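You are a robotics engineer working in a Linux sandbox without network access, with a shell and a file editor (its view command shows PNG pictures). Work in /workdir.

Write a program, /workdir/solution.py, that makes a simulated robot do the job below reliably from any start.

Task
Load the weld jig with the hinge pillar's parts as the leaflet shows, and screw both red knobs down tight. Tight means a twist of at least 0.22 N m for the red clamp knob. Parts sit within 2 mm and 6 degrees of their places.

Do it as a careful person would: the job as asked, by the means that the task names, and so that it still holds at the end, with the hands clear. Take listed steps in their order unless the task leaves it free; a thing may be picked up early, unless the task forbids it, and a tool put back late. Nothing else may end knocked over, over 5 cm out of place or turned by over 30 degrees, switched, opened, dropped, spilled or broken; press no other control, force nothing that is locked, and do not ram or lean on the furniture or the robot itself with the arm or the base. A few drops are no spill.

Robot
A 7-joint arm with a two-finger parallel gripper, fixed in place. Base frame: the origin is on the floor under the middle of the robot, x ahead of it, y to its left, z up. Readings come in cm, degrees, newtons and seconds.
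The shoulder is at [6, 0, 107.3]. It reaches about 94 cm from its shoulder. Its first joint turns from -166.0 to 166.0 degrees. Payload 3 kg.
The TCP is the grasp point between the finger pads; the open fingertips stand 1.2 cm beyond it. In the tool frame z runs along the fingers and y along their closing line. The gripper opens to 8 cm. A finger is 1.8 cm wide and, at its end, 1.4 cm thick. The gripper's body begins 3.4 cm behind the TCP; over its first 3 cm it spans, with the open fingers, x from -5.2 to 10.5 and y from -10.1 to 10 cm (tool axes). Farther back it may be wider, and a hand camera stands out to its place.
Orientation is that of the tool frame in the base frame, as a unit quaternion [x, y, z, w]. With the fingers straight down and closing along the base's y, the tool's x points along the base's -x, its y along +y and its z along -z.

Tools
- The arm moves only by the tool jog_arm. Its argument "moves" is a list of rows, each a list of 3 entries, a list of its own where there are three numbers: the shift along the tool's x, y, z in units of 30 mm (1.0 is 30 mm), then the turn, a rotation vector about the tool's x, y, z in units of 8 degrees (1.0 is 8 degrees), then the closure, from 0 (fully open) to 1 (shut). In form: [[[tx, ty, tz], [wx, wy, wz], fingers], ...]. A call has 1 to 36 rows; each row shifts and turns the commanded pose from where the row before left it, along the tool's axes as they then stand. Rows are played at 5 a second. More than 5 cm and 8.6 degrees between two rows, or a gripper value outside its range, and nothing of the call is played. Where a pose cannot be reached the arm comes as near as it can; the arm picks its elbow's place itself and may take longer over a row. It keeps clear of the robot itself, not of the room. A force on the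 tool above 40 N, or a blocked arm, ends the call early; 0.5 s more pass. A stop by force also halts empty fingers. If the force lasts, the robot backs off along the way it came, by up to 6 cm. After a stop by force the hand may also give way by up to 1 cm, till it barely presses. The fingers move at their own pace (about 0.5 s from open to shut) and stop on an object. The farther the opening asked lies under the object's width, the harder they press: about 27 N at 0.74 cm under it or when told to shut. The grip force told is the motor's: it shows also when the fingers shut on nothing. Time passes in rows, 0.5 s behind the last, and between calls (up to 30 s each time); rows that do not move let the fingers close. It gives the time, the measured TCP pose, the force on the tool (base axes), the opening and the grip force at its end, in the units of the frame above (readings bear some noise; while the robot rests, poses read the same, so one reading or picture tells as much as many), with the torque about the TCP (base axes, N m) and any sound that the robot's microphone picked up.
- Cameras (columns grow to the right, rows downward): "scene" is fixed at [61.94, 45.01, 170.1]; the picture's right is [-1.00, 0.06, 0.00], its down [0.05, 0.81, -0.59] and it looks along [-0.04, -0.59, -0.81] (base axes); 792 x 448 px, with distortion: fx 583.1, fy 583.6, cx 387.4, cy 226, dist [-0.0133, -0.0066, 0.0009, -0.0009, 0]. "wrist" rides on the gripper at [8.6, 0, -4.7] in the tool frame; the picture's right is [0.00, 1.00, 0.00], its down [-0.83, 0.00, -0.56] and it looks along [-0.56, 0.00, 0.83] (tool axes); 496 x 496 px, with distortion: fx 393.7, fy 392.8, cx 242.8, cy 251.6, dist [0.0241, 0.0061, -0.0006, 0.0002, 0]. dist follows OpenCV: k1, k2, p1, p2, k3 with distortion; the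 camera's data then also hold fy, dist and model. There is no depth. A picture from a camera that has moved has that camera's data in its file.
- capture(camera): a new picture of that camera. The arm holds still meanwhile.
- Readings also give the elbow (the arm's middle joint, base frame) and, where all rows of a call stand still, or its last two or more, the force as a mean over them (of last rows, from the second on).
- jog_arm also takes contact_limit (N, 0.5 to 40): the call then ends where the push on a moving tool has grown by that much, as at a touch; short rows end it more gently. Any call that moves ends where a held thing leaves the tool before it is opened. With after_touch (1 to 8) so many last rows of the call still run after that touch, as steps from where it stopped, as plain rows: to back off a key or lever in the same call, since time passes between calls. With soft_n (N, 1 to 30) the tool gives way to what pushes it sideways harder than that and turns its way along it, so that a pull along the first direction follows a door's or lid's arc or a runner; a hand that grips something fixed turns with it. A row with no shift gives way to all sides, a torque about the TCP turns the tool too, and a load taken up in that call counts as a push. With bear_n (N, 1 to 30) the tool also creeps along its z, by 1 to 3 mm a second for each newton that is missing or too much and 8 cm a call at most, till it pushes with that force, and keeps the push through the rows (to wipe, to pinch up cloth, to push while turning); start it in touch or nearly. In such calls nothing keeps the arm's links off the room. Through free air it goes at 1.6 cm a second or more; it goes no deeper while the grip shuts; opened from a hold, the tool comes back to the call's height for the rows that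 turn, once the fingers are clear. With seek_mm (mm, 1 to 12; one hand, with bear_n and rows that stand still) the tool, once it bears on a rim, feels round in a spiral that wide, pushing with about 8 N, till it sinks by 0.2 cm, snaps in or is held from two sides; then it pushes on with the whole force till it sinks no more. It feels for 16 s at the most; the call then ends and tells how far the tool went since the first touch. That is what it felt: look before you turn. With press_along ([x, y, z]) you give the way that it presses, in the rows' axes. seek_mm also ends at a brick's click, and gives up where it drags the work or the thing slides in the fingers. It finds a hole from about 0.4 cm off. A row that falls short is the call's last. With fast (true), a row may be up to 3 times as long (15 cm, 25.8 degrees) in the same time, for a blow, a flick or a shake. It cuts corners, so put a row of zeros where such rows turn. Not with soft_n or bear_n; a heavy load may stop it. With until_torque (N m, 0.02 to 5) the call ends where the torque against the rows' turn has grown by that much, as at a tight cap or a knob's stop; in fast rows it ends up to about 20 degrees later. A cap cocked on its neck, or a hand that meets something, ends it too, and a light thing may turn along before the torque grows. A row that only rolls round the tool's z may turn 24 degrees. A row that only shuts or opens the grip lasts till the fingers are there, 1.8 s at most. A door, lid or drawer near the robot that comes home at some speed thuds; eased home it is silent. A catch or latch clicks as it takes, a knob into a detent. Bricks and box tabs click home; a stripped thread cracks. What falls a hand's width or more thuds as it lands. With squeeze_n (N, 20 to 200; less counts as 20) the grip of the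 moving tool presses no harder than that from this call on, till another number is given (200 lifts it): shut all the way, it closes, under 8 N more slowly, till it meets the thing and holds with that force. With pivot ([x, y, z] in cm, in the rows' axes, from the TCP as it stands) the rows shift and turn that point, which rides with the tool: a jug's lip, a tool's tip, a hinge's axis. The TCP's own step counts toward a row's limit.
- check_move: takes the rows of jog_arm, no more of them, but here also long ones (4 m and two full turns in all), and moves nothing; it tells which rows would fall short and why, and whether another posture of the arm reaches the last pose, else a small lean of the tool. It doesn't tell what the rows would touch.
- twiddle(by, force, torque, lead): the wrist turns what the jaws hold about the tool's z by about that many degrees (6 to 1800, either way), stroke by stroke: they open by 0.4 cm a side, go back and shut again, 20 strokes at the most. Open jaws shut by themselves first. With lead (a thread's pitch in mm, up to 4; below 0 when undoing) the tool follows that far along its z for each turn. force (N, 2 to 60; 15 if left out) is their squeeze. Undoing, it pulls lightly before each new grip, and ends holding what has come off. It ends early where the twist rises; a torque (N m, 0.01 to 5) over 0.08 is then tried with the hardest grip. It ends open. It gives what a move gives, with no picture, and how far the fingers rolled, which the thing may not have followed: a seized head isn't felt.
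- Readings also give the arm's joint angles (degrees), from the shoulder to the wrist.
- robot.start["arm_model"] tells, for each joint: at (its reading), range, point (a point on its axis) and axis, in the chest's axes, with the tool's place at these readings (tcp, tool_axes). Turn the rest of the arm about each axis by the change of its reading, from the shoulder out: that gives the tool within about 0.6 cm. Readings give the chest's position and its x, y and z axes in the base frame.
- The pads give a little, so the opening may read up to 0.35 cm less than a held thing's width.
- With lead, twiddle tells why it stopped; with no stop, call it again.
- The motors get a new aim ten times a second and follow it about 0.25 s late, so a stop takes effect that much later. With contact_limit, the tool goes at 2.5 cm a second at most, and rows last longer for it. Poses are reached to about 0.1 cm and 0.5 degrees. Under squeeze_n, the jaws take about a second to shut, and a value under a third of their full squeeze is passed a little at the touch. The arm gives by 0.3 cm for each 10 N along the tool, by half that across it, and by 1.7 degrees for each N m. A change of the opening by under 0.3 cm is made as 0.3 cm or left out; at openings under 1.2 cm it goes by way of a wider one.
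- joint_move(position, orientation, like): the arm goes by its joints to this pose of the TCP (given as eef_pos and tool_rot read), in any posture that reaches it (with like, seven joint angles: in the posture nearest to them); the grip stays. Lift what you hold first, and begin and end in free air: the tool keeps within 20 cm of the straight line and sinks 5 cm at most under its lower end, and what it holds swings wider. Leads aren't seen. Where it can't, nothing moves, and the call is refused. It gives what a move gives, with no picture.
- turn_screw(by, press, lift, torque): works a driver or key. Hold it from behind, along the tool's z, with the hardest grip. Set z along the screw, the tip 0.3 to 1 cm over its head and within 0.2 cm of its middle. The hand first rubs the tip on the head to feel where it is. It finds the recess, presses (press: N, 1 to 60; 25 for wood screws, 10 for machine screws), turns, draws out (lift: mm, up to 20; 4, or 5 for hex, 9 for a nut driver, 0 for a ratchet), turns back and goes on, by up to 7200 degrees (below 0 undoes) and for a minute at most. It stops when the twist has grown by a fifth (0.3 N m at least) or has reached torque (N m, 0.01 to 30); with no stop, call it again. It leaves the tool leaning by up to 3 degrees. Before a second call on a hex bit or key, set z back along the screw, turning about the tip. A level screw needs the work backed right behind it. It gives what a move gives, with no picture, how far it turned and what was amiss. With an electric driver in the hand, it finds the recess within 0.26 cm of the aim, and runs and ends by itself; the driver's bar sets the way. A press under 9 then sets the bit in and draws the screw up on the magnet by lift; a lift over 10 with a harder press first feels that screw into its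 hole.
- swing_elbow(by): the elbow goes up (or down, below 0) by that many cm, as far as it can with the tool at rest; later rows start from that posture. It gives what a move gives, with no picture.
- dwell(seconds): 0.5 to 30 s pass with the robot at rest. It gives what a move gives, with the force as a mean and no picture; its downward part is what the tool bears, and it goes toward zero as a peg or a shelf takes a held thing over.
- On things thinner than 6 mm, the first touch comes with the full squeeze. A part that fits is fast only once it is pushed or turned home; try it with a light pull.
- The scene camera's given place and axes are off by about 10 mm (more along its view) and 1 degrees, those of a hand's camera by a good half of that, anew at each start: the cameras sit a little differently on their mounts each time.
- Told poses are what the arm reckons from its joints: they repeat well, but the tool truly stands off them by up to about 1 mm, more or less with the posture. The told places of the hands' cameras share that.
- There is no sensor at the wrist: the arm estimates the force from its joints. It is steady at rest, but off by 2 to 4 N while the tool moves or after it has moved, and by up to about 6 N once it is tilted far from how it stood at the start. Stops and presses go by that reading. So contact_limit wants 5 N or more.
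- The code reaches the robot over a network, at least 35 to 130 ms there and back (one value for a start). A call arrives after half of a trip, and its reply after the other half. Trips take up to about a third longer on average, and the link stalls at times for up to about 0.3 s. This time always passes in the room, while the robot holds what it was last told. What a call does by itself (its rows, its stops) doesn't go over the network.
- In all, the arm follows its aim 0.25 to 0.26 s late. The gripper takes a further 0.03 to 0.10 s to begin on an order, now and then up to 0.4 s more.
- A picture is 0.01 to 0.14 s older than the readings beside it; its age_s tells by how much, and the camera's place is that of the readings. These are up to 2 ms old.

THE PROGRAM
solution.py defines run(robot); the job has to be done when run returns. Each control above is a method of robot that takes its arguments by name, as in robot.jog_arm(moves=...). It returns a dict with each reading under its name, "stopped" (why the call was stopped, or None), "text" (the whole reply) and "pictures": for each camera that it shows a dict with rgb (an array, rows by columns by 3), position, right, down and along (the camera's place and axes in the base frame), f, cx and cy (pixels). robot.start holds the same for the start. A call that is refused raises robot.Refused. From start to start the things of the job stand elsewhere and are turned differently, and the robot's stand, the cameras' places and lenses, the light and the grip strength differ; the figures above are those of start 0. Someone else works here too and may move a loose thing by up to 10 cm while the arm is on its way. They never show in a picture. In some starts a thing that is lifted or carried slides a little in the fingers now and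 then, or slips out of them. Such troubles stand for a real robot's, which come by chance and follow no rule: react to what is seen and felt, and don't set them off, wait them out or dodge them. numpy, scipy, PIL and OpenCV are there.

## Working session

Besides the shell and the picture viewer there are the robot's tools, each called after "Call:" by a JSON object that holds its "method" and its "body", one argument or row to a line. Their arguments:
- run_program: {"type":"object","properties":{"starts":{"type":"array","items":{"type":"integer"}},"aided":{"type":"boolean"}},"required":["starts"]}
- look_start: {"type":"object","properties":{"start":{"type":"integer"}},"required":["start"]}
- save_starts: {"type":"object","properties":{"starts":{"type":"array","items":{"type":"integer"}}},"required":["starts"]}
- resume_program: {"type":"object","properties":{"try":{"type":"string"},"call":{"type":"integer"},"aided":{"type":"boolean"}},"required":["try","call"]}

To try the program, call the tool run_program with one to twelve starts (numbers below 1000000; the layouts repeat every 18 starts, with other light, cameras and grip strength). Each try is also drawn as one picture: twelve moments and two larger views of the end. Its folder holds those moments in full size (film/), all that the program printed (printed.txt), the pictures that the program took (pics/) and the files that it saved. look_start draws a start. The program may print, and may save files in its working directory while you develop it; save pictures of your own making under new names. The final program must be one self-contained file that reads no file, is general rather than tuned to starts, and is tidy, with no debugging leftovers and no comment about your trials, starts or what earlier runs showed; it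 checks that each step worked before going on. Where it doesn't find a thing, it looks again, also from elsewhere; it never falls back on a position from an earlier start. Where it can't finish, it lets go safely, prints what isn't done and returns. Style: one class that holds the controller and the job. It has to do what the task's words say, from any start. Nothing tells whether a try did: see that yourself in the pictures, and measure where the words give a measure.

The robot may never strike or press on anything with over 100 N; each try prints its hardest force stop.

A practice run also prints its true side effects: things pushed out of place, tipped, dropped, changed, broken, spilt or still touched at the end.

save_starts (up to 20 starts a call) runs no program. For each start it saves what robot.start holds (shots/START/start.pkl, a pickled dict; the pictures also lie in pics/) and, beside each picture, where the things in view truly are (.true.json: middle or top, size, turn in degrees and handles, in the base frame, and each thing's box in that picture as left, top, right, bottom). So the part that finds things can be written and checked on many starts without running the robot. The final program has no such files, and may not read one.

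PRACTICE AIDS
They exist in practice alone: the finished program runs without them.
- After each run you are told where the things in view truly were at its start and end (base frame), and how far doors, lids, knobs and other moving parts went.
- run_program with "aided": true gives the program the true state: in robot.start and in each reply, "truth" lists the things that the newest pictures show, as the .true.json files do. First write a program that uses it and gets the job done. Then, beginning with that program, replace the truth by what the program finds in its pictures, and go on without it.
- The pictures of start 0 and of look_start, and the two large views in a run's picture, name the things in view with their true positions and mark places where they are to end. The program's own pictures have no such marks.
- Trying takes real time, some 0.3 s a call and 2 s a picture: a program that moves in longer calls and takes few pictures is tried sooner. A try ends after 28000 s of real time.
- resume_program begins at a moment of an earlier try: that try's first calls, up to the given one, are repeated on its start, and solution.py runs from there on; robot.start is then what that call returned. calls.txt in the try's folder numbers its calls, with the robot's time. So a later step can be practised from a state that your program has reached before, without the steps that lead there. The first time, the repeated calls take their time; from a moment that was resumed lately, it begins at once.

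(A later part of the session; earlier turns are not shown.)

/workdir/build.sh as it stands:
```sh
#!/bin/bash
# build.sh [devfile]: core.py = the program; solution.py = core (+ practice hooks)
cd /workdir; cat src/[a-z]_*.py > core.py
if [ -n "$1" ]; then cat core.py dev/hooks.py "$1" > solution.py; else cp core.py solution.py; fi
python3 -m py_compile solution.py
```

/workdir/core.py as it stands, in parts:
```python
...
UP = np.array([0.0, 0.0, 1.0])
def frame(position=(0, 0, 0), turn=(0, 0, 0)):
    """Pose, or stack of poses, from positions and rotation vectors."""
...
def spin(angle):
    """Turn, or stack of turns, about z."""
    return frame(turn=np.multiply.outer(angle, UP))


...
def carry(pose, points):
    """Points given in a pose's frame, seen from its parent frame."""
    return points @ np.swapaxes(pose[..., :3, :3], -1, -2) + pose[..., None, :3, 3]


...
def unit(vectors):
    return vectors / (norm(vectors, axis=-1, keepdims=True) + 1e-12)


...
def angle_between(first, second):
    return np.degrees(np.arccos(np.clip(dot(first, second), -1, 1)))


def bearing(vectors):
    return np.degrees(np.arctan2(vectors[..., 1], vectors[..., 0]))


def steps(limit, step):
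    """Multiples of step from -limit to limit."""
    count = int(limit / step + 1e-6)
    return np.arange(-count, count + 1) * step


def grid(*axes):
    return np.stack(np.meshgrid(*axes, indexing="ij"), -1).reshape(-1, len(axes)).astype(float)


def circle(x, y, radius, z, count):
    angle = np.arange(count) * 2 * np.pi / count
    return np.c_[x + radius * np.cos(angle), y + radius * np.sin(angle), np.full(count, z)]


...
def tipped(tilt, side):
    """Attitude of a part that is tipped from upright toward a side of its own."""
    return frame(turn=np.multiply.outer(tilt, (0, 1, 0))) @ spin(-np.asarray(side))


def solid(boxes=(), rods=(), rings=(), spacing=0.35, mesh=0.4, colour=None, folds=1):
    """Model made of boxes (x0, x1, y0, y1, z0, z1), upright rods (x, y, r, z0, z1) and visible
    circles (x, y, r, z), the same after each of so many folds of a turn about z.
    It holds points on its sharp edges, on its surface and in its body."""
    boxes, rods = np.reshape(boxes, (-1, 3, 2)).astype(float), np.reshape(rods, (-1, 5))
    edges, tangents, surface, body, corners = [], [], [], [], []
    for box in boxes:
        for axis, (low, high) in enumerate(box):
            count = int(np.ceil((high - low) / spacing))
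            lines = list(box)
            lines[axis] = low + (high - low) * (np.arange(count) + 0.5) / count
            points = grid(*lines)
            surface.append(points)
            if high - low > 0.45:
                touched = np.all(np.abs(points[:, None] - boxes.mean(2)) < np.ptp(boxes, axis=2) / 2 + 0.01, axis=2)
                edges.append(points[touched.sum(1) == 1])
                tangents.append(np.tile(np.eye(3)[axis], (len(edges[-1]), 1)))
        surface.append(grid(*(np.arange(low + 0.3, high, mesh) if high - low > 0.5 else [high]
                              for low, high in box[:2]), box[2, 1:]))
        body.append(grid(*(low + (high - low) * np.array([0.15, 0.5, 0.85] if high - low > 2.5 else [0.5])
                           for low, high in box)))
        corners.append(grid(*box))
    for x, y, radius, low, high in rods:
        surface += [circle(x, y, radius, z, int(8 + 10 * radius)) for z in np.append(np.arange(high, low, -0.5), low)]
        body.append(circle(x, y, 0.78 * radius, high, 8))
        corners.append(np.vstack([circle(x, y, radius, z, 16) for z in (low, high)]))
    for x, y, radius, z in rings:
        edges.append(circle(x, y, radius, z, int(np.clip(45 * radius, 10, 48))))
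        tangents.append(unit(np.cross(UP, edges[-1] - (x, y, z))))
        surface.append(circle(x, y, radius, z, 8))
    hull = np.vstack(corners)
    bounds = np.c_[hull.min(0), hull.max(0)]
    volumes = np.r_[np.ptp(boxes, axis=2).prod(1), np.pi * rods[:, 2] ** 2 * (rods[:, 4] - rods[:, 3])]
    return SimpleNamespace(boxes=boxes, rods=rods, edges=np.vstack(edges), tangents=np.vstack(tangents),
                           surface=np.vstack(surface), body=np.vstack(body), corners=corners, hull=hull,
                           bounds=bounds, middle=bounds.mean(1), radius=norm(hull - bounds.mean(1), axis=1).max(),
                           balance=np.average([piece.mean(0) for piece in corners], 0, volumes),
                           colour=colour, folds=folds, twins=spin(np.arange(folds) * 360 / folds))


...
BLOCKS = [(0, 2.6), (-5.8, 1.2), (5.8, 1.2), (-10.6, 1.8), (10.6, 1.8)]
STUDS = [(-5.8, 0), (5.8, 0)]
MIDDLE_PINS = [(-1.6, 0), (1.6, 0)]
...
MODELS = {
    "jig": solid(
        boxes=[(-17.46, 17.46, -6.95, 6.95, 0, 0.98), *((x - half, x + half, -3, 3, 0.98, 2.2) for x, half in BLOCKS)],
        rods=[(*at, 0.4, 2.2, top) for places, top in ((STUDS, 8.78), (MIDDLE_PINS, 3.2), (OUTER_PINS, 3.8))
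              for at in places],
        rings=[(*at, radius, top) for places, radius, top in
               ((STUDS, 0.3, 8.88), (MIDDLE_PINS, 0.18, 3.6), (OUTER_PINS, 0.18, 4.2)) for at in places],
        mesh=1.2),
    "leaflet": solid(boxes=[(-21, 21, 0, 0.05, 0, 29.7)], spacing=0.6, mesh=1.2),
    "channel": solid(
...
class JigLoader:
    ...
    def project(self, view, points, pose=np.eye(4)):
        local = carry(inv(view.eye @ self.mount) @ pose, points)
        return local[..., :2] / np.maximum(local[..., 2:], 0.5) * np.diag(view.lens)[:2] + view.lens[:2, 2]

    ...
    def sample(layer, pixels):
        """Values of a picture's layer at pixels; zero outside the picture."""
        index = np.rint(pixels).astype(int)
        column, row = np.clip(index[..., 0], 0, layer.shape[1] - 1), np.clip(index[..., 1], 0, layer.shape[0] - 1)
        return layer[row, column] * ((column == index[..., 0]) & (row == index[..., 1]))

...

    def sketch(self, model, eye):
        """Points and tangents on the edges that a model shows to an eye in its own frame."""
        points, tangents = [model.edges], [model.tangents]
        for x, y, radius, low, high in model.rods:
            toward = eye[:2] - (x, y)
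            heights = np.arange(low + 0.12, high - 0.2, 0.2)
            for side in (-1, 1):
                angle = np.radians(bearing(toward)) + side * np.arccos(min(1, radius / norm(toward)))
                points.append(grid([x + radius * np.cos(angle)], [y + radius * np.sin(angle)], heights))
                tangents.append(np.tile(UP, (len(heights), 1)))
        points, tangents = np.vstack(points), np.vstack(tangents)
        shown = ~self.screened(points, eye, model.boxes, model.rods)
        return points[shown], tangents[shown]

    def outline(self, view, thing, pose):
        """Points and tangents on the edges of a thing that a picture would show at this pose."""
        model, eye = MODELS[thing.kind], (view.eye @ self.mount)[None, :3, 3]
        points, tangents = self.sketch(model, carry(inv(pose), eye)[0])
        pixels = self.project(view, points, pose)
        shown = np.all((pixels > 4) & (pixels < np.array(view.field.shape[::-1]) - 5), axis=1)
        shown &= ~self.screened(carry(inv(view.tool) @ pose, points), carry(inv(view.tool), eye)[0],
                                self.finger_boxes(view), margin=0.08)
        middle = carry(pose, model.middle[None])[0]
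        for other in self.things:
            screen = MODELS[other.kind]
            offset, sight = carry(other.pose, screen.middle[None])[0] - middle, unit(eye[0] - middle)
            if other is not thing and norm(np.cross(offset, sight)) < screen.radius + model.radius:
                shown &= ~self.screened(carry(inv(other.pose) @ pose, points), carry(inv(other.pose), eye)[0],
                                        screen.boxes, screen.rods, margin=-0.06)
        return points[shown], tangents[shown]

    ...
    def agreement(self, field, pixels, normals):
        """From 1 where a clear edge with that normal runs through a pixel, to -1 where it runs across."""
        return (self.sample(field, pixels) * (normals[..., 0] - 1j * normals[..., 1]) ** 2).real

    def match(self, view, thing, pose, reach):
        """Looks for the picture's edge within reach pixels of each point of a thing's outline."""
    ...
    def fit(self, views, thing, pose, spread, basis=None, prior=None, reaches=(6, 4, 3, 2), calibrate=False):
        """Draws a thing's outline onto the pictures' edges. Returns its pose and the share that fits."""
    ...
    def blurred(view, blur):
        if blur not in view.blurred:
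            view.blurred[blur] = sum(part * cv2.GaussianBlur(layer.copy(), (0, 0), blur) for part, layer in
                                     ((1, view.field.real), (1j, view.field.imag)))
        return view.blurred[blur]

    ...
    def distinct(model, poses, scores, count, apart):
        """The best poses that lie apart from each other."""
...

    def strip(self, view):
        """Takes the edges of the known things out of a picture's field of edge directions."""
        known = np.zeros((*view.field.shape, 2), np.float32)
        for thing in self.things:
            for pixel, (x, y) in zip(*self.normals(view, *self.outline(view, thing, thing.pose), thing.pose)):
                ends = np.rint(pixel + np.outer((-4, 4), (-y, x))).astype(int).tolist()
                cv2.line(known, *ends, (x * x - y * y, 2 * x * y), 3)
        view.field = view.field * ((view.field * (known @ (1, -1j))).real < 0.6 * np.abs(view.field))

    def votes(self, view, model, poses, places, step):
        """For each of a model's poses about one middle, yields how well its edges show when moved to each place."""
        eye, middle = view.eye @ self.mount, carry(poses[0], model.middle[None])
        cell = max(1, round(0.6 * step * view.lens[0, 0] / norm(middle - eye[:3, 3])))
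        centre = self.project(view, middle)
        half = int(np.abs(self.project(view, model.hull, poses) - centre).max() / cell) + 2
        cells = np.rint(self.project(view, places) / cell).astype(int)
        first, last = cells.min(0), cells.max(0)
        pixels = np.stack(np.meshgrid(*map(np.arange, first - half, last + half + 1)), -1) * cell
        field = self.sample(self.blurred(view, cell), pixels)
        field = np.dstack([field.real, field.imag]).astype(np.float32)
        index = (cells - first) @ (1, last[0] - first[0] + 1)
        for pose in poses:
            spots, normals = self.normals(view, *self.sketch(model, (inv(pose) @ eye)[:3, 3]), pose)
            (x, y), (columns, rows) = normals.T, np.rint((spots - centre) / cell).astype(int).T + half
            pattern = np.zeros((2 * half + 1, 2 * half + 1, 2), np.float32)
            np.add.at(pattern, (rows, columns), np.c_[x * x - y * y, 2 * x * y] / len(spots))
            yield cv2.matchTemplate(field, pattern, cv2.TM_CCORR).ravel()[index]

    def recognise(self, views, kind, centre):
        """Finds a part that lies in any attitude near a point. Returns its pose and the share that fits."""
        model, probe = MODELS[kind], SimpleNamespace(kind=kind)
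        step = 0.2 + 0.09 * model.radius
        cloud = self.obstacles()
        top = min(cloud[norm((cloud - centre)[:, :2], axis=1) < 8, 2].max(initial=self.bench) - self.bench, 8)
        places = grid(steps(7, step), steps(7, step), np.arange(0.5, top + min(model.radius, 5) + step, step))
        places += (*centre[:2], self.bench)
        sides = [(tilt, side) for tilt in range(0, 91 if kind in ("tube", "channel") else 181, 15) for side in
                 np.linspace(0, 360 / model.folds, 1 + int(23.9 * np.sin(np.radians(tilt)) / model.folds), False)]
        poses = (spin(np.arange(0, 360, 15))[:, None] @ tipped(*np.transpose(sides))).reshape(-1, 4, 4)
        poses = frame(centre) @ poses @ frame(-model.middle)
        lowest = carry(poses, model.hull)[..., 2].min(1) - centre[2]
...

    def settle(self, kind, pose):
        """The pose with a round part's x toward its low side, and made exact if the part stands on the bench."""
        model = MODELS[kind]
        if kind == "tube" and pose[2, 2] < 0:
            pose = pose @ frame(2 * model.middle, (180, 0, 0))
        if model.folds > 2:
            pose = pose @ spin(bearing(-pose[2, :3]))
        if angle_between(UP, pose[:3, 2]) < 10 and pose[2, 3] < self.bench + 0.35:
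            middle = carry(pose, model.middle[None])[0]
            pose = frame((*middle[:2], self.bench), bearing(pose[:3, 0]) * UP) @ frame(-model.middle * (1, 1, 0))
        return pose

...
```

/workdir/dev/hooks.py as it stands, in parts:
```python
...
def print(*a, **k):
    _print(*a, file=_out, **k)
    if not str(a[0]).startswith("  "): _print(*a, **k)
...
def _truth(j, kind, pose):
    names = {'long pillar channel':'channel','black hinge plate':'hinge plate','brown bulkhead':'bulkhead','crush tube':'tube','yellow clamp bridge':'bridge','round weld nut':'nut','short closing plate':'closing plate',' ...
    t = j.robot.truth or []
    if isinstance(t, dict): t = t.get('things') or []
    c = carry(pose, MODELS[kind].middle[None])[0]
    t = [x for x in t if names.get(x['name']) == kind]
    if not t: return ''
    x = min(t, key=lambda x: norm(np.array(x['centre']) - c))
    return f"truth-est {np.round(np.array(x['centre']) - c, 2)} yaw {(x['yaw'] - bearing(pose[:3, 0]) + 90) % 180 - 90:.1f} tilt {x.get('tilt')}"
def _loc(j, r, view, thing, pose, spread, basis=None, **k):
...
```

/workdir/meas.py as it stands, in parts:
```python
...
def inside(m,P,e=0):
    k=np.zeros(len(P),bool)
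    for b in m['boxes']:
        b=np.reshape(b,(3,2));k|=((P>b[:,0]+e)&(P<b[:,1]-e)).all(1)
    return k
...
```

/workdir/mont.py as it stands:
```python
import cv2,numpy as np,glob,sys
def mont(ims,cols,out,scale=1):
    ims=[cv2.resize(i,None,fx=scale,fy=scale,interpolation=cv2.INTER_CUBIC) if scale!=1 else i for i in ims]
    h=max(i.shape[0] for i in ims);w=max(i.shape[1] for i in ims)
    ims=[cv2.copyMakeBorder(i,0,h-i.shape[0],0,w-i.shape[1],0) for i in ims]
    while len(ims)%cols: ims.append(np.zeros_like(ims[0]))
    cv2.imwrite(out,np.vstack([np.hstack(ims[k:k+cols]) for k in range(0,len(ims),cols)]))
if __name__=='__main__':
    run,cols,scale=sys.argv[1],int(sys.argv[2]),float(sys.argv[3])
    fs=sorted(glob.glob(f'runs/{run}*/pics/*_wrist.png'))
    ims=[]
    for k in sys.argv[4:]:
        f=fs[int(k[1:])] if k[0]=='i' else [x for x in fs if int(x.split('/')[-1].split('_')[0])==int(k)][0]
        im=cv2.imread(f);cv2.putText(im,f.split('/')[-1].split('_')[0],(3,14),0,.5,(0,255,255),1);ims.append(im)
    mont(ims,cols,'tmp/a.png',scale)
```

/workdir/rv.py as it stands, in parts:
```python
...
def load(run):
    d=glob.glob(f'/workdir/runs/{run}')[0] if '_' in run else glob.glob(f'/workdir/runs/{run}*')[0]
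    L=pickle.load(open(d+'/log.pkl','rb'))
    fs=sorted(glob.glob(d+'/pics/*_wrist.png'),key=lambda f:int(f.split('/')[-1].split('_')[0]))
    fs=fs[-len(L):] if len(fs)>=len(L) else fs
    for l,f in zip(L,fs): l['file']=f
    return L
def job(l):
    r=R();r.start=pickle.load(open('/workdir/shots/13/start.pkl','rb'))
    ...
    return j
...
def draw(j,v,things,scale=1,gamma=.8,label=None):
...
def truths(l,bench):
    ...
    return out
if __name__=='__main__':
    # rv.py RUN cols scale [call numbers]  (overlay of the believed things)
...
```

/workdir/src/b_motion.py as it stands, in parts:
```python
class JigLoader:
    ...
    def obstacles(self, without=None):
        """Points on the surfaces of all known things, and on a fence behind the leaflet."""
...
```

View /workdir/tmp/a.png

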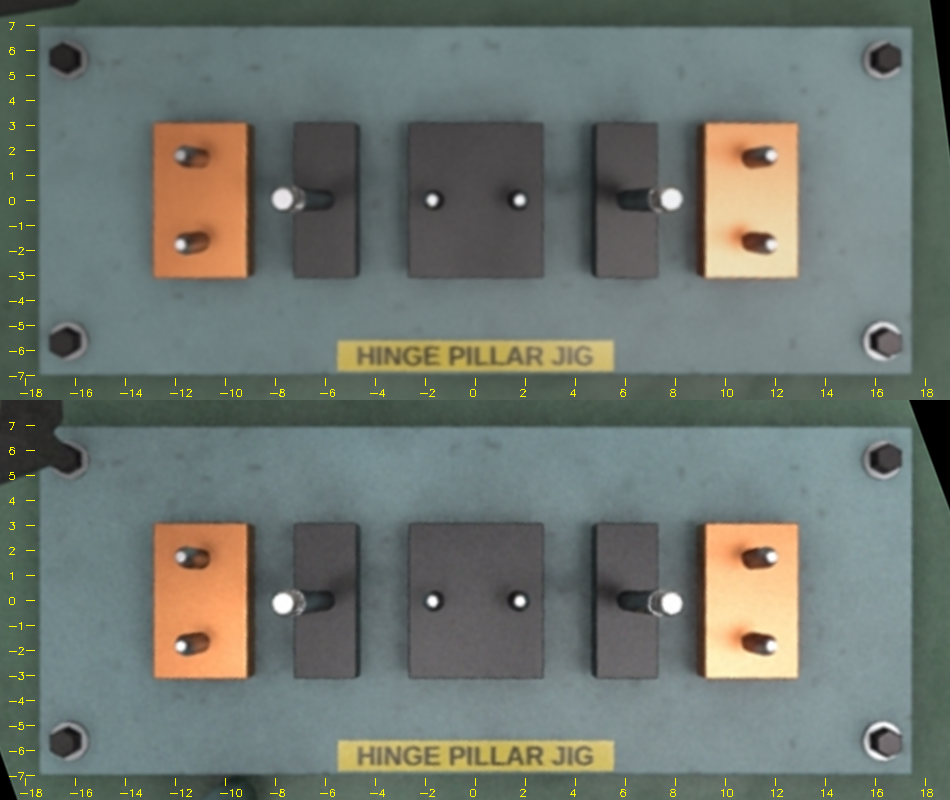

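```bash
cd /workdir && cat > ed.py <<'E'
def sub(path, old, new, count=1):
    s=open(path).read()
    assert s.count(old)>=1, (path, old[:60])
    open(path,'w').write(s.replace(old,new,count))
def between(path, a, b, new):
    s=open(path).read(); i=s.index(a); j=s.index(b,i) if b else len(s)
    open(path,'w').write(s[:i]+new+s[j:])
A,B,C,D,P,F=['src/'+n+'.py' for n in 'a_head b_motion c_vision d_find e_plan f_job'.split()];H='dev/hooks.py'
E
python3 - <<'E'
from ed import *
between(A,'def solid(','    for box in boxes:','''def solid(boxes=(), rods=(), rings=(), marks=(), spacing=0.35, mesh=0.4, colour=None, folds=1):
    """Model made of boxes (x0, x1, y0, y1, z0, z1), upright rods (x, y, r, z0, z1), visible circles (x, y, r, z)
    and patches of print or small detail (x0, x1, y0, y1, z), the same after each of so many folds of a turn about z.
    It holds points on its surface and in its body, and points with tangents on its sharp edges and other lines."""
    boxes, rods = np.reshape(boxes, (-1, 3, 2)).astype(float), np.reshape(rods, (-1, 5))
    edges, creases, surface, body, corners = [], [], [], [], []
''')
between(A,'                touched = np.all','        surface.append(grid(*(np.arange','''                inside = np.abs(points[:, None] - boxes.mean(2)) < np.ptp(boxes, axis=2) / 2 + 0.01
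                sharp = inside.all(2).sum(1) == 1
                line = np.c_[points, np.tile(np.eye(3)[axis], (len(points), 1))]
                edges.append(line[sharp])
                creases.append(line[~sharp])
''')
between(A,'        edges.append(circle(x, y, radius, z, int(np.clip','        surface.append(circle(x, y, radius, z, 8))','''        points = circle(x, y, radius, z, int(np.clip(45 * radius, 10, 48)))
        edges.append(np.c_[points, unit(np.cross(UP, points - (x, y, z)))])
''')
sub(A,'''    hull = np.vstack(corners)
''','''    for (x0, x1, y0, y1, z), tangent in product(marks, circle(0, 0, 1, 0, 8)[:4]):
        creases.append(grid(np.arange(x0, x1 + 0.1, 0.3), np.arange(y0, y1 + 0.1, 0.3), [z], *tangent[:, None]))
    hull = np.vstack(corners)
''')
sub(A,'edges=np.vstack(edges), tangents=np.vstack(tangents),','edges=np.vstack(edges), lines=np.vstack(edges + creases),')
sub(A,'''        mesh=1.2),
    "leaflet"''','''        marks=[(-5.5, 5.5, -6.8, -5.6, 0.99), *((x - 0.75, x + 0.75, y - 0.75, y + 0.75, 1.2) for x, y in BOLTS)],
        mesh=1.2),
    "leaflet"''')
sub(A,'''STUDS = [''','''BOLTS = list(product((-16.3, 16.3), (-5.65, 5.65)))
STUDS = [''')
sub(C,'''    def sketch(self, model, eye):
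        """Points and tangents on the edges that a model shows to an eye in its own frame."""
        points, tangents = [model.edges], [model.tangents]
''','''    def sketch(self, model, eye, creases=False):
        """Points and tangents on the edges, and on request the other lines, that a model shows to an eye."""
        lines = model.lines if creases else model.edges
        points, tangents = [lines[:, :3]], [lines[:, 3:]]
''')
sub(C,'def outline(self, view, thing, pose):','def outline(self, view, thing, pose, creases=False):')
sub(C,'self.sketch(model, carry(inv(pose), eye)[0])','self.sketch(model, carry(inv(pose), eye)[0], creases)')
between(D,'    def strip(self','    def settle','''    def strip(self, view):
        """Takes the lines of the known things out of a picture's field of edge directions."""
        along, across = grid(steps(4, 0.7), steps(2.1, 0.7)).T
        for thing in self.things:
            pixels, normals = self.normals(view, *self.outline(view, thing, thing.pose, creases=True), thing.pose)
            normals = normals[:, None]
            spots = pixels[:, None] + across[:, None] * normals + along[:, None] * normals[..., ::-1] * (1, -1)
            known = self.agreement(view.field, spots, normals) > 0.6 * np.abs(self.sample(view.field, spots))
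            columns, rows = np.rint(spots[known]).astype(int).T
            view.field[rows, columns] = 0

    def votes(self, view, model, poses, places, step):
        """For each of a model's poses about one middle, yields how well its edges show when moved to each place."""
        eye, middle = view.eye @ self.mount, carry(poses[0], model.middle[None])
        cell = max(1, round(0.6 * step * view.lens[0, 0] / norm(middle - eye[:3, 3])))
        centre = self.project(view, middle)
        half = int(np.abs(self.project(view, model.hull, poses) - centre).max() / cell) + 2
        cells = np.rint(self.project(view, places) / cell).astype(int)
        first, last = cells.min(0), cells.max(0)
        pixels = np.stack(np.meshgrid(*map(np.arange, first - half, last + half + 1)), -1) * cell
        disc = cv2.getStructuringElement(cv2.MORPH_ELLIPSE, (2 * cell + 1,) * 2)
        layers = [cv2.dilate((self.blurred(view, 0.8) * turn).real.astype(np.float32), disc)
                  for turn in np.exp(-0.25j * np.pi * np.arange(8))]
        layers = np.array([np.clip(self.sample(layer, pixels), 0.1, 0.6) - 0.35 for layer in layers], np.float32)
        windows = np.lib.stride_tricks.sliding_window_view(layers, (last - first + 1)[::-1], (1, 2))
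        index = (cells - first) @ (1, last[0] - first[0] + 1)
        for pose in poses:
            spots, normals = self.normals(view, *self.sketch(model, (inv(pose) @ eye)[:3, 3]), pose)
            columns, rows = np.rint((spots - centre) / cell).astype(int).T + half
            marked = np.zeros(windows.shape[:3], bool)
            marked[np.rint(bearing(normals) / 22.5).astype(int) % 8, rows, columns] = True
            yield windows[marked].sum(0).ravel()[index]

    def evidence(self, views, thing, pose):
        """How much of a thing's outline shows in the pictures, less what is missing, as a share of its girth."""
        total = 0
        for view in views:
            seen = self.match(view, thing, pose, 2)
            if seen:
                spots = seen.found - seen.miss[:, None] * seen.normals
                crowd = (norm(spots[:, None] - spots, axis=2) < 5).sum(1)
                scale = view.lens[0, 0] / norm(view.eye[:3, 3] - pose[:3, 3])
                total += np.sum((seen.weight * np.exp(-0.5 * seen.miss ** 2) - 0.35) / crowd) * 8 / scale
        return total / len(views) / (2 * np.pi * MODELS[thing.kind].radius)

    def recognise(self, views, kind, centre):
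        """Finds a part that lies in any attitude near a point. Returns its pose and the evidence for it."""
        model, probe = MODELS[kind], SimpleNamespace(kind=kind)
        step = 0.2 + 0.09 * model.radius
        cloud = self.obstacles()
        top = min(cloud[norm((cloud - centre)[:, :2], axis=1) < 8, 2].max(initial=self.bench) - self.bench, 8)
        places = grid(steps(7, step), steps(7, step), np.arange(0.5, top + min(model.radius, 5) + step, step))
        places += (*centre[:2], self.bench)
        sides = [(tilt, side) for tilt in range(0, 91 if kind in ("tube", "channel") else 181, 15) for side in
                 np.linspace(0, 360 / model.folds, 1 + int(23.9 * np.sin(np.radians(tilt)) / model.folds), False)]
        poses = (spin(np.arange(0, 360, 15))[:, None] @ tipped(*np.transpose(sides))).reshape(-1, 4, 4)
        poses = frame(centre) @ poses @ frame(-model.middle)
        lowest = carry(poses, model.hull)[..., 2].min(1) - centre[2]
        scores = np.zeros(len(poses))
        for i, votes in enumerate(zip(*(self.votes(view, model, poses.copy(), places, step) for view in views))):
            total = np.where(places[:, 2] + lowest[i] > self.bench - step, sum(votes), -np.inf)
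            scores[i] = total.max()
            poses[i, :3, 3] += places[total.argmax()] - centre
        fits = []
        for pose in self.distinct(model, poses, scores, 20, 1.2 * step):
            pose = self.fit(views, probe, pose, (1, 1, 1, 15, 15, 15), frame(carry(pose, model.middle[None])[0]),
                            reaches=(9, 7, 5, 4, 3, 2))[0]
            if carry(pose, model.hull)[:, 2].min() > self.bench - 0.4:
                fits.append((pose, self.evidence(views, probe, pose)))
        return max(fits, key=lambda fit: fit[1], default=(None, 0))

''')
E
./build.sh dev/drops.py
cat > t_rec.py <<'E'
from rv import *
import time
# t_rec.py pos|neg|all RUN[:call,call] ... : re-runs recognise on logged pictures
def cases(run):
    L={l['n']:l for l in load(run)};seen=[]
    for n,l in L.items():
        if 'rec' not in l: continue
        r=l['rec'];known=[carry(t['pose'],MODELS[t['kind']].middle[None])[0] for t in l['things'] if t['kind']==r['kind']]
        T=[t for k in r['ns'] for t in truths(L[k],l['bench']) if t.kind==r['kind'] and all(norm(np.array(t.raw['centre'])-c)>1 for c in known) and np.abs(np.array(t.raw['centre'])-r['centre'])[:2].max()<7.5]
        key=(r['kind'],r['centre'],bool(T))
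        if any(k[0]==key[0] and k[2]==key[2] and norm(k[1]-key[1])<(2 if T else 6) for k in seen): continue
        seen.append(key);yield L,n,l,r,(T[0] if T else None)
if __name__=='__main__':
  ims=[]
  for arg in sys.argv[2:]:
    run,_,ns=arg.partition(':')
    for L,n,l,r,T in cases(run):
        if ns and str(n) not in ns.split(','): continue
        if sys.argv[1]==('neg' if T else 'pos'): continue
        j=job(l);V=[view(j,L[k]) for k in r['ns']];t=time.time()
        for v in V: j.strip(v)
        p,s=j.recognise(V,r['kind'],r['centre']);m=MODELS[r['kind']]
        if p is None: print(run,n,r['kind'],'none');continue
        c=carry(p,m.middle[None])[0];th=SimpleNamespace(kind=r['kind'],pose=p)
        print(run[4:],n,r['kind'],f"ev {s:.2f} sh {j.fit(V,th,p,[.01]*6,reaches=())[1]:.2f} J {carry(inv(j.jig.pose),c[None])[0].round(1)} tilt {angle_between(UP,p[:3,2]):.0f}",f"| err {norm(c-T.raw['centre']):.2f} tilt {T.raw['tilt']}" if T else '| neg',f'{time.time()-t:.0f}s',flush=True)
        q=np.clip(j.project(V[0],(np.array(T.raw['centre']) if T else c)[None])[0],110,386).astype(int)
        ims.append(draw(j,V[0],[th],1.4,.6)[int((q[1]-110)*1.4):,int((q[0]-110)*1.4):][:308,:308].copy());cv2.putText(ims[-1],f'{run[9:]} #{n} {s:.2f}',(3,14),0,.5,(0,255,255),1)
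  mont(ims,6,f'tmp/{sys.argv[1]}.png')
E
export OMP_NUM_THREADS=1; (python3 t_rec.py neg 016_start12 016_start6 > tmp/neg.txt &) ; python3 t_rec.py pos 016_start{1,2,4,6,11,12}; cat tmp/neg.txt
```

```text
start1 76 hinge plate ev 0.34 sh 0.77 J [40.1 -8.5  1.1] tilt 2 | err 0.19 tilt 0 12s
start1 85 hinge plate ev 0.33 sh 0.75 J [40.1 -8.5  1.1] tilt 2 | err 0.23 tilt 0 11s
start1 490 hinge plate ev 0.38 sh 0.80 J [47.5 -1.6  1.2] tilt 2 | err 0.21 tilt 0 10s
start1 496 hinge plate ev 0.34 sh 0.75 J [40.1 -8.5  1. ] tilt 2 | err 0.26 tilt 0 12s
start1 537 hinge plate ev 0.39 sh 0.82 J [47.5 -1.6  1.2] tilt 1 | err 0.19 tilt 0 9s
start1 556 hinge plate ev 0.36 sh 0.79 J [47.5 -1.6  1.1] tilt 1 | err 0.21 tilt 0 11s
start2 49 channel ev 0.23 sh 0.65 J [-12.7   3.6   7.1] tilt 24 | err 0.17 tilt 24 12s
start2 58 channel ev 0.30 sh 0.69 J [-12.7   3.5   7.2] tilt 24 | err 0.13 tilt 24 10s
start2 79 channel ev -0.03 sh 0.28 J [-11.5   4.3   4.7] tilt 10 | err 2.86 tilt 24 11s
start2 90 channel ev -0.02 sh 0.29 J [-12.4   4.    5.2] tilt 13 | err 2.06 tilt 24 10s
start4 64 hinge plate ev 0.33 sh 0.73 J [ 44.8 -10.    1.1] tilt 1 | err 0.10 tilt 0 11s
start6 89 hinge plate ev 0.24 sh 0.64 J [-10.6   9.8   1.6] tilt 10 | err 0.18 tilt 10 12s
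start6 98 hinge plate ev 0.30 sh 0.69 J [-10.6   9.8   1.6] tilt 9 | err 0.17 tilt 10 15s
start6 104 hinge plate ev 0.27 sh 0.65 J [-10.6   9.8   1.6] tilt 10 | err 0.18 tilt 10 19s
start6 564 nut ev 0.13 sh 0.49 J [-10.2  -6.4   1.9] tilt 106 | err 0.16 tilt 106 7s
start6 670 nut ev 0.07 sh 0.39 J [-10.2  -6.4   2. ] tilt 106 | err 0.20 tilt 106 6s
start6 683 nut ev -0.06 sh 0.28 J [-10.3  -6.4   1.6] tilt 40 | err 0.32 tilt 106 7s
start6 807 nut ev 0.07 sh 0.44 J [-10.2  -6.4   1.9] tilt 107 | err 0.16 tilt 106 7s
start11 90 channel ev 0.50 sh 0.88 J [-26.7   8.3   1.4] tilt 0 | err 0.17 tilt 0 11s
start11 105 channel ev 0.52 sh 0.90 J [-26.7   8.3   1.4] tilt 0 | err 0.16 tilt 0 11s
start11 130 channel ev 0.48 sh 0.89 J [-29.3  14.3   1.5] tilt 0 | err 0.12 tilt 0 11s
start11 192 hinge plate ev 0.39 sh 0.74 J [  9.9 -14.4   2.1] tilt 20 | err 0.09 tilt 21 7s
start11 201 hinge plate ev 0.39 sh 0.76 J [  9.9 -14.4   2.2] tilt 20 | err 0.06 tilt 21 11s
start11 523 nut ev 0.42 sh 0.73 J [ 14.2 -11.8   0.7] tilt 1 | err 0.05 tilt 0 6s
start11 533 nut ev -0.02 sh 0.34 J [  6.9 -16.8   1.5] tilt 90 | err 4.62 tilt 0 6s
start12 59 hinge plate ev 0.35 sh 0.76 J [ 47.8 -14.1   1. ] tilt 2 | err 0.12 tilt 0 6s
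start12 80 hinge plate ev 0.37 sh 0.77 J [ 42.9 -12.9   1. ] tilt 2 | err 0.09 tilt 0 7s
start12 289 hinge plate ev 0.35 sh 0.76 J [ 42.9 -12.9   1. ] tilt 2 | err 0.11 tilt 0 6s
start12 117 hinge plate ev -0.08 sh 0.37 J [-60.7 -15.7   3.6] tilt 70 | neg 10s
start12 126 hinge plate ev -0.00 sh 0.45 J [-4.5  1.7  4.5] tilt 115 | neg 13s
start12 157 hinge plate ev 0.05 sh 0.42 J [-11.9   0.4   2.5] tilt 14 | neg 16s
start12 224 hinge plate ev -0.05 sh 0.42 J [-58.8 -18.6   3.6] tilt 107 | neg 9s
start12 243 hinge plate ev -0.03 sh 0.44 J [-58.1 -18.7   3.2] tilt 118 | neg 10s
start12 249 hinge plate ev -0.00 sh 0.26 J [-35.8 -22.3   6.5] tilt 108 | neg 12s
start12 338 hinge plate ev -0.05 sh 0.39 J [8.9 1.  5.6] tilt 119 | neg 16s
start12 345 hinge plate ev -0.01 sh 0.40 J [7.7 2.1 3.8] tilt 115 | neg 15s
start12 580 nut ev 0.00 sh 0.37 J [5.2 0.5 1.4] tilt 84 | neg 7s
start12 586 nut ev 0.11 sh 0.93 J [10.1  3.5  1.5] tilt 112 | neg 7s
start12 619 nut ev 0.11 sh 0.69 J [ 9.3 -4.1  2. ] tilt 85 | neg 8s
start6 111 hinge plate ev 0.03 sh 0.44 J [-12.5  22.    4.5] tilt 78 | neg 12s
start6 129 hinge plate ev 0.03 sh 0.46 J [-2.5 22.2  5.4] tilt 81 | neg 13s
start6 369 hinge plate ev -0.07 sh 0.31 J [-59.5  -7.2   3.8] tilt 55 | neg 7s
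start6 382 hinge plate ev -0.08 sh 0.19 J [4.3 1.4 3.6] tilt 56 | neg 16s
start6 479 hinge plate ev 0.01 sh 0.49 J [-11.9   0.6   0.8] tilt 159 | neg 16s
start6 517 hinge plate ev -0.05 sh 0.35 J [7.5 2.1 3.9] tilt 116 | neg 17s
start6 523 hinge plate ev -0.08 sh 0.35 J [5.4 1.2 4.5] tilt 121 | neg 16s
start6 570 nut ev 0.01 sh 0.50 J [-12.9  11.5   1.9] tilt 109 | neg 5s
start6 582 nut ev 0.01 sh 0.32 J [-6.7 11.6  2.1] tilt 97 | neg 4s
start6 663 nut ev 0.05 sh 0.53 J [-3.2 23.1  3.8] tilt 117 | neg 4s
start6 676 nut ev -0.08 sh 0.22 J [-10.4  -7.3   3.4] tilt 73 | neg 5s
```

View /workdir/tmp/pos.png

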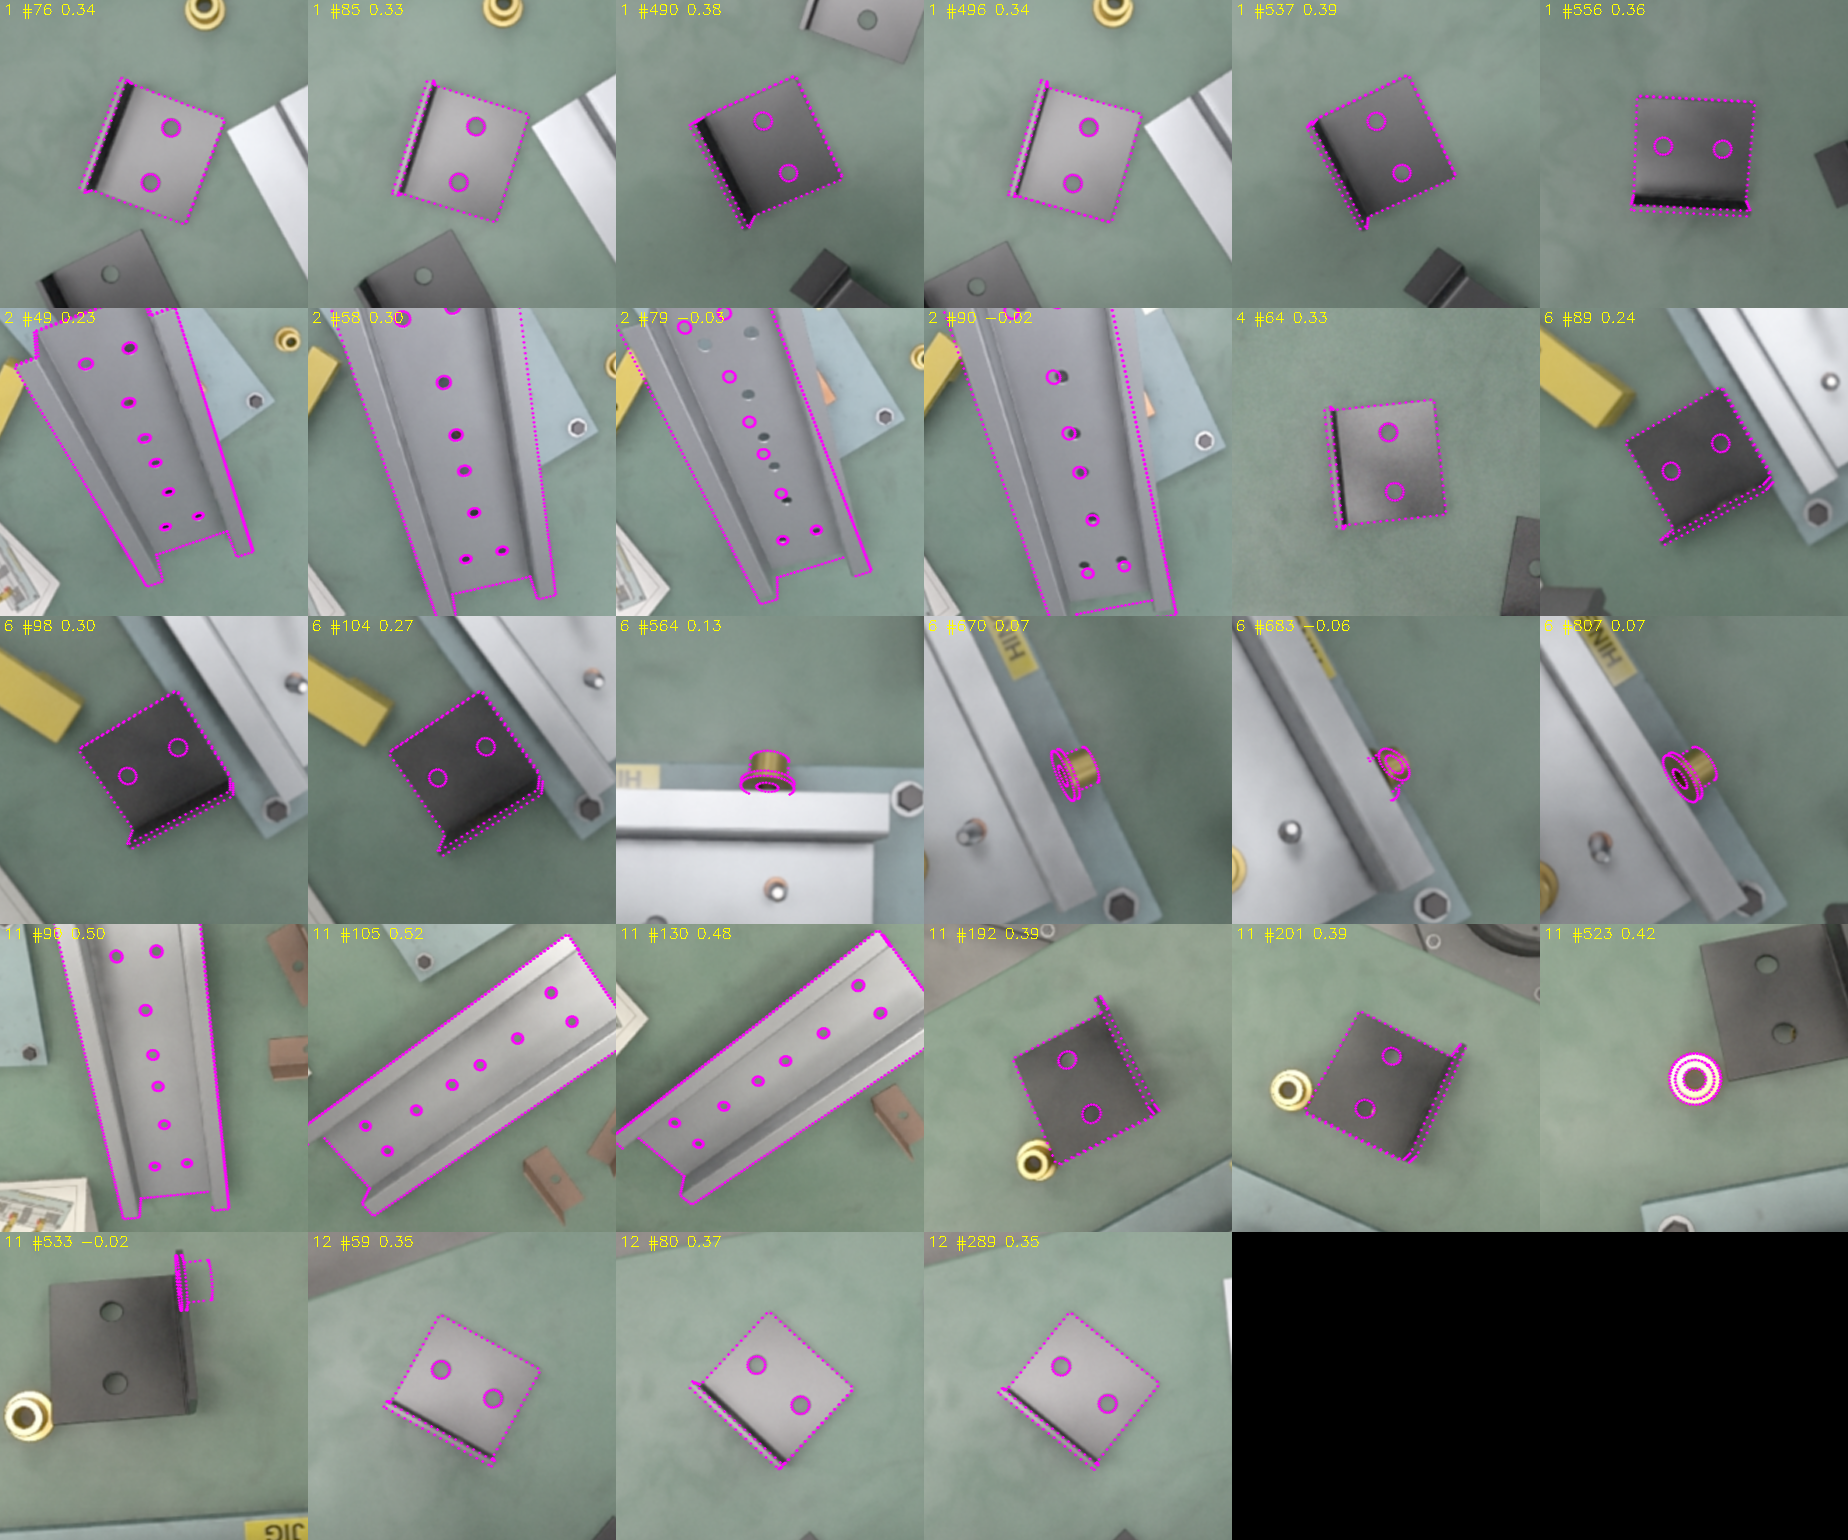

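```bash
cd /workdir && f(){ grep -E 'DROP|recognise|STOP|  pick |insert|inspect .* (True|False)|plan |lower|has_room False|travel False|check_hold False' runs/016_start$1/verbose.txt | sed 's/truth-est/te/; s/hinge plate/hp/; s/  */ /g' | cut -c1-140 | sed -n "$2p"; }; echo 2; f 2 1,12; echo 6; f 6 5,18; echo 11; f 11 1,30; echo 1; f 1 5,14; echo 4; f 4 5,14
```

```text
2
 plan channel r 76.6 cost 0.79 w 4.6 tcp [0. 0. 2.85] pick [139. -0. 0.] put [254. -0. -0.] tilt 0->0 [0.2s]
 pick channel True #37 [0.5s]
 DROP channel #39 row 16/24 J [-5.1 1.1 10.5] holding False
 insert False #39 [0.0s]
 recognise channel #49 0.23 J [-8.6 -0.1 8.3] tilt 92 side 94 te [-0.44 5.54 -1.2 ] yaw 0.3 tilt 24 [8.4s]
 recognise channel #58 0.33 J [-13.8 1.6 8.9] tilt 85 side 78 te [ 2.07 0.64 -1.73] yaw 1.0 tilt 24 [7.9s]
 recognise channel #65 0.35 J [-2.2 21.4 7.5] tilt 16 side 125 te [-20.25 -5.12 -0.33] yaw -15.1 tilt 24 [8.3s]
 recognise channel #72 0.21 J [-3.4 5.6 6.4] tilt 64 side 95 te [-8.13 5.12 0.75] yaw -6.0 tilt 24 [8.8s]
 recognise channel #79 0.24 J [-9.6 0.2 8.7] tilt 95 side 103 te [ 0.04 4.56 -1.61] yaw -1.5 tilt 24 [8.6s]
 recognise channel #90 0.27 J [-12.6 3.6 4.6] tilt 29 side 79 te [-0.2 0.07 2.56] yaw 0.3 tilt 24 [11.2s]
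 recognise channel #99 0.24 J [ 23.8 -23.5 7.2] tilt 68 side 103 te [-6.71 44.95 -0.13] yaw -14.8 tilt 24 [13.4s]
 recognise channel #112 0.29 J [-8.7 22.4 11.9] tilt 65 side 100 te [-16.33 -10.48 -4.74] yaw -12.4 tilt 24 [9.7s]
6
 insert True #42 [0.8s]
 inspect channel True #46 [0.3s]
 plan hp r 63.2 cost 1.74 w 0.3 tcp [2.95 2. 2.05] pick [106. 15. 3.] put [176. 0. 15.] tilt 0->0 [0.5s]
 pick hp True #56 [0.4s]
 #63 look ['measure_hold', 'lower']
 lower True #63 hp [0.1s]
 insert True #63 [0.3s]
 inspect hp True #67 [0.1s]
 plan hp r 51.1 cost 2.94 w 0.3 tcp [ 2.95 -2. 2.05] pick [234. 2. -15.] put [329. 0. 15.] tilt 0->0 [0.4s]
 pick hp True #76 [0.3s]
 DROP hp #79 row 48/54 J [-10.7 2.9 7. ] holding False
 insert False #79 [0.1s]
 recognise hp #89 0.35 J [-10.2 3.1 4.3] tilt 114 side 47 te [ 6.56 0.55 -2.71] yaw 19.2 tilt 10 [21.5s]
 recognise hp #98 0.42 J [-5.8 4.3 2.8] tilt 82 side 2 te [ 5.42 4.86 -1.18] yaw -76.0 tilt 10 [18.6s]
11
 plan channel r 72.9 cost 0.78 w 4.6 tcp [0. 0. 2.85] pick [152. 0. -0.] put [264. -0. -0.] tilt 0->0 [0.2s]
 pick channel True #37 [0.6s]
 #44 look ['measure_hold', 'lower']
 lower False #44 channel [0.3s]
 #51 look ['measure_hold', 'lower']
 lower False #51 channel [0.2s]
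 #57 look ['measure_hold', 'lower']
 lower False #57 channel [0.2s]
 #63 look ['measure_hold', 'lower']
 lower False #63 channel [0.2s]
 #70 look ['measure_hold', 'lower']
 lower False #70 channel [0.2s]
 #77 look ['measure_hold', 'lower']
 lower False #77 channel [0.2s]
 insert False #78 [2.8s]
 DROP channel #80 row 20/23 J [-28.2 8.8 3.2] holding False
 recognise channel #90 0.34 J [-26.2 7.1 6.1] tilt 57 side 89 te [ 0.63 1.22 -4.57] yaw -0.2 tilt 0 [7.9s]
 recognise channel #105 0.90 J [-26.7 8.3 1.4] tilt 0 side 171 te [0.08 0.04 0.13] yaw -0.1 tilt 0 [8.8s]
 recognise channel #111 0.89 J [-26.7 8.3 1.4] tilt 0 side -4 te [0.08 0.02 0.15] yaw -0.1 tilt 0 [8.7s]
 plan channel r 71.5 cost 0.87 w 4.6 tcp [0. 0. 2.85] pick [158. 0. 0.] put [264. -0. -0.] tilt 0->0 [0.1s]
 pick channel False #117 [0.2s]
 recognise channel #124 0.45 J [-29.1 14.1 3.3] tilt 19 side 95 te [ 0.01 0.37 -1.71] yaw 0.6 tilt 0 [10.6s]
 recognise channel #130 0.89 J [-29.3 14.3 1.5] tilt 0 side -67 te [0.01 0.06 0.1 ] yaw 0.4 tilt 0 [14.1s]
 plan channel r 78.0 cost 1.08 w 4.6 tcp [0.4 0. 2.7] pick [159. 0. 0.] put [264. -0. -0.] tilt 0->0 [0.1s]
 pick channel True #139 [0.7s]
 #147 look ['measure_hold', 'lower']
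 lower True #147 channel [0.2s]
 insert True #147 [0.5s]
 inspect channel True #151 [0.2s]
 plan hp r 81.2 cost 2.25 w 0.3 tcp [ 2.95 -2. 2.05] pick [141. -6. -14.] put [188. 11. -11.] tilt 0->0 [0.3s]
1
 #51 look ['measure_hold', 'lower']
 lower True #51 channel [0.2s]
 insert True #51 [0.8s]
 inspect channel True #55 [0.2s]
 plan hp r 67.0 cost 1.84 w 0.3 tcp [2.95 2. 2.05] pick [192. -0. 15.] put [198. -11. 11.] tilt 0->0 [0.4s]
 pick hp True #64 [0.3s]
 DROP hp #66 row 9/28 J [36.3 -7.2 3.1] holding False
 insert False #66 [0.1s]
 recognise hp #76 0.33 J [ 42.4 -10.3 3.1] tilt 83 side -91 te [-0.26 2.98 -1.83] yaw 82.8 tilt 0 [18.4s]
 recognise hp #85 0.39 J [41. -9.9 4.2] tilt 96 side -106 te [ 0.48 1.79 -3.01] yaw -87.9 tilt 0 [16.5s]
4
 insert True #42 [0.8s]
 inspect channel True #46 [0.3s]
 plan hp r 47.1 cost 1.74 w 0.3 tcp [2.95 2. 2.05] pick [162. 13. 8.] put [176. 0. 15.] tilt 0->0 [0.5s]
 STOP #54 stopped in row 6: the held thing left the tool; the commanded pose is now the measured one
 pick hp False #57 [0.2s]
 recognise hp #64 0.43 J [ 44.7 -11.8 4. ] tilt 97 side -78 te [ 1.87 -0.21 -2.86] yaw -89.5 tilt 0 [15.2s]
 recognise hp #96 0.38 J [-57.4 -7.6 5.8] tilt 51 side -159 te [ -2.45 -102.32 -4.67] yaw -28.7 tilt 0 [15.8s]
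 recognise hp #105 0.48 J [ 5.4 -4.5 2.9] tilt 95 side -0 te [ -5.47 -39.53 -1.8 ] yaw 37.0 tilt 0 [19.9s]
 recognise hp #111 0.40 J [-0.9 -4.5 4.4] tilt 105 side -27 te [ -5.48 -45.77 -3.26] yaw -87.0 tilt 0 [33.5s]
 recognise hp #118 0.44 J [-9.5 -4.2 2.7] tilt 77 side -179 te [ -5.77 -54.43 -1.6 ] yaw 34.1 tilt 0 [19.7s]
```

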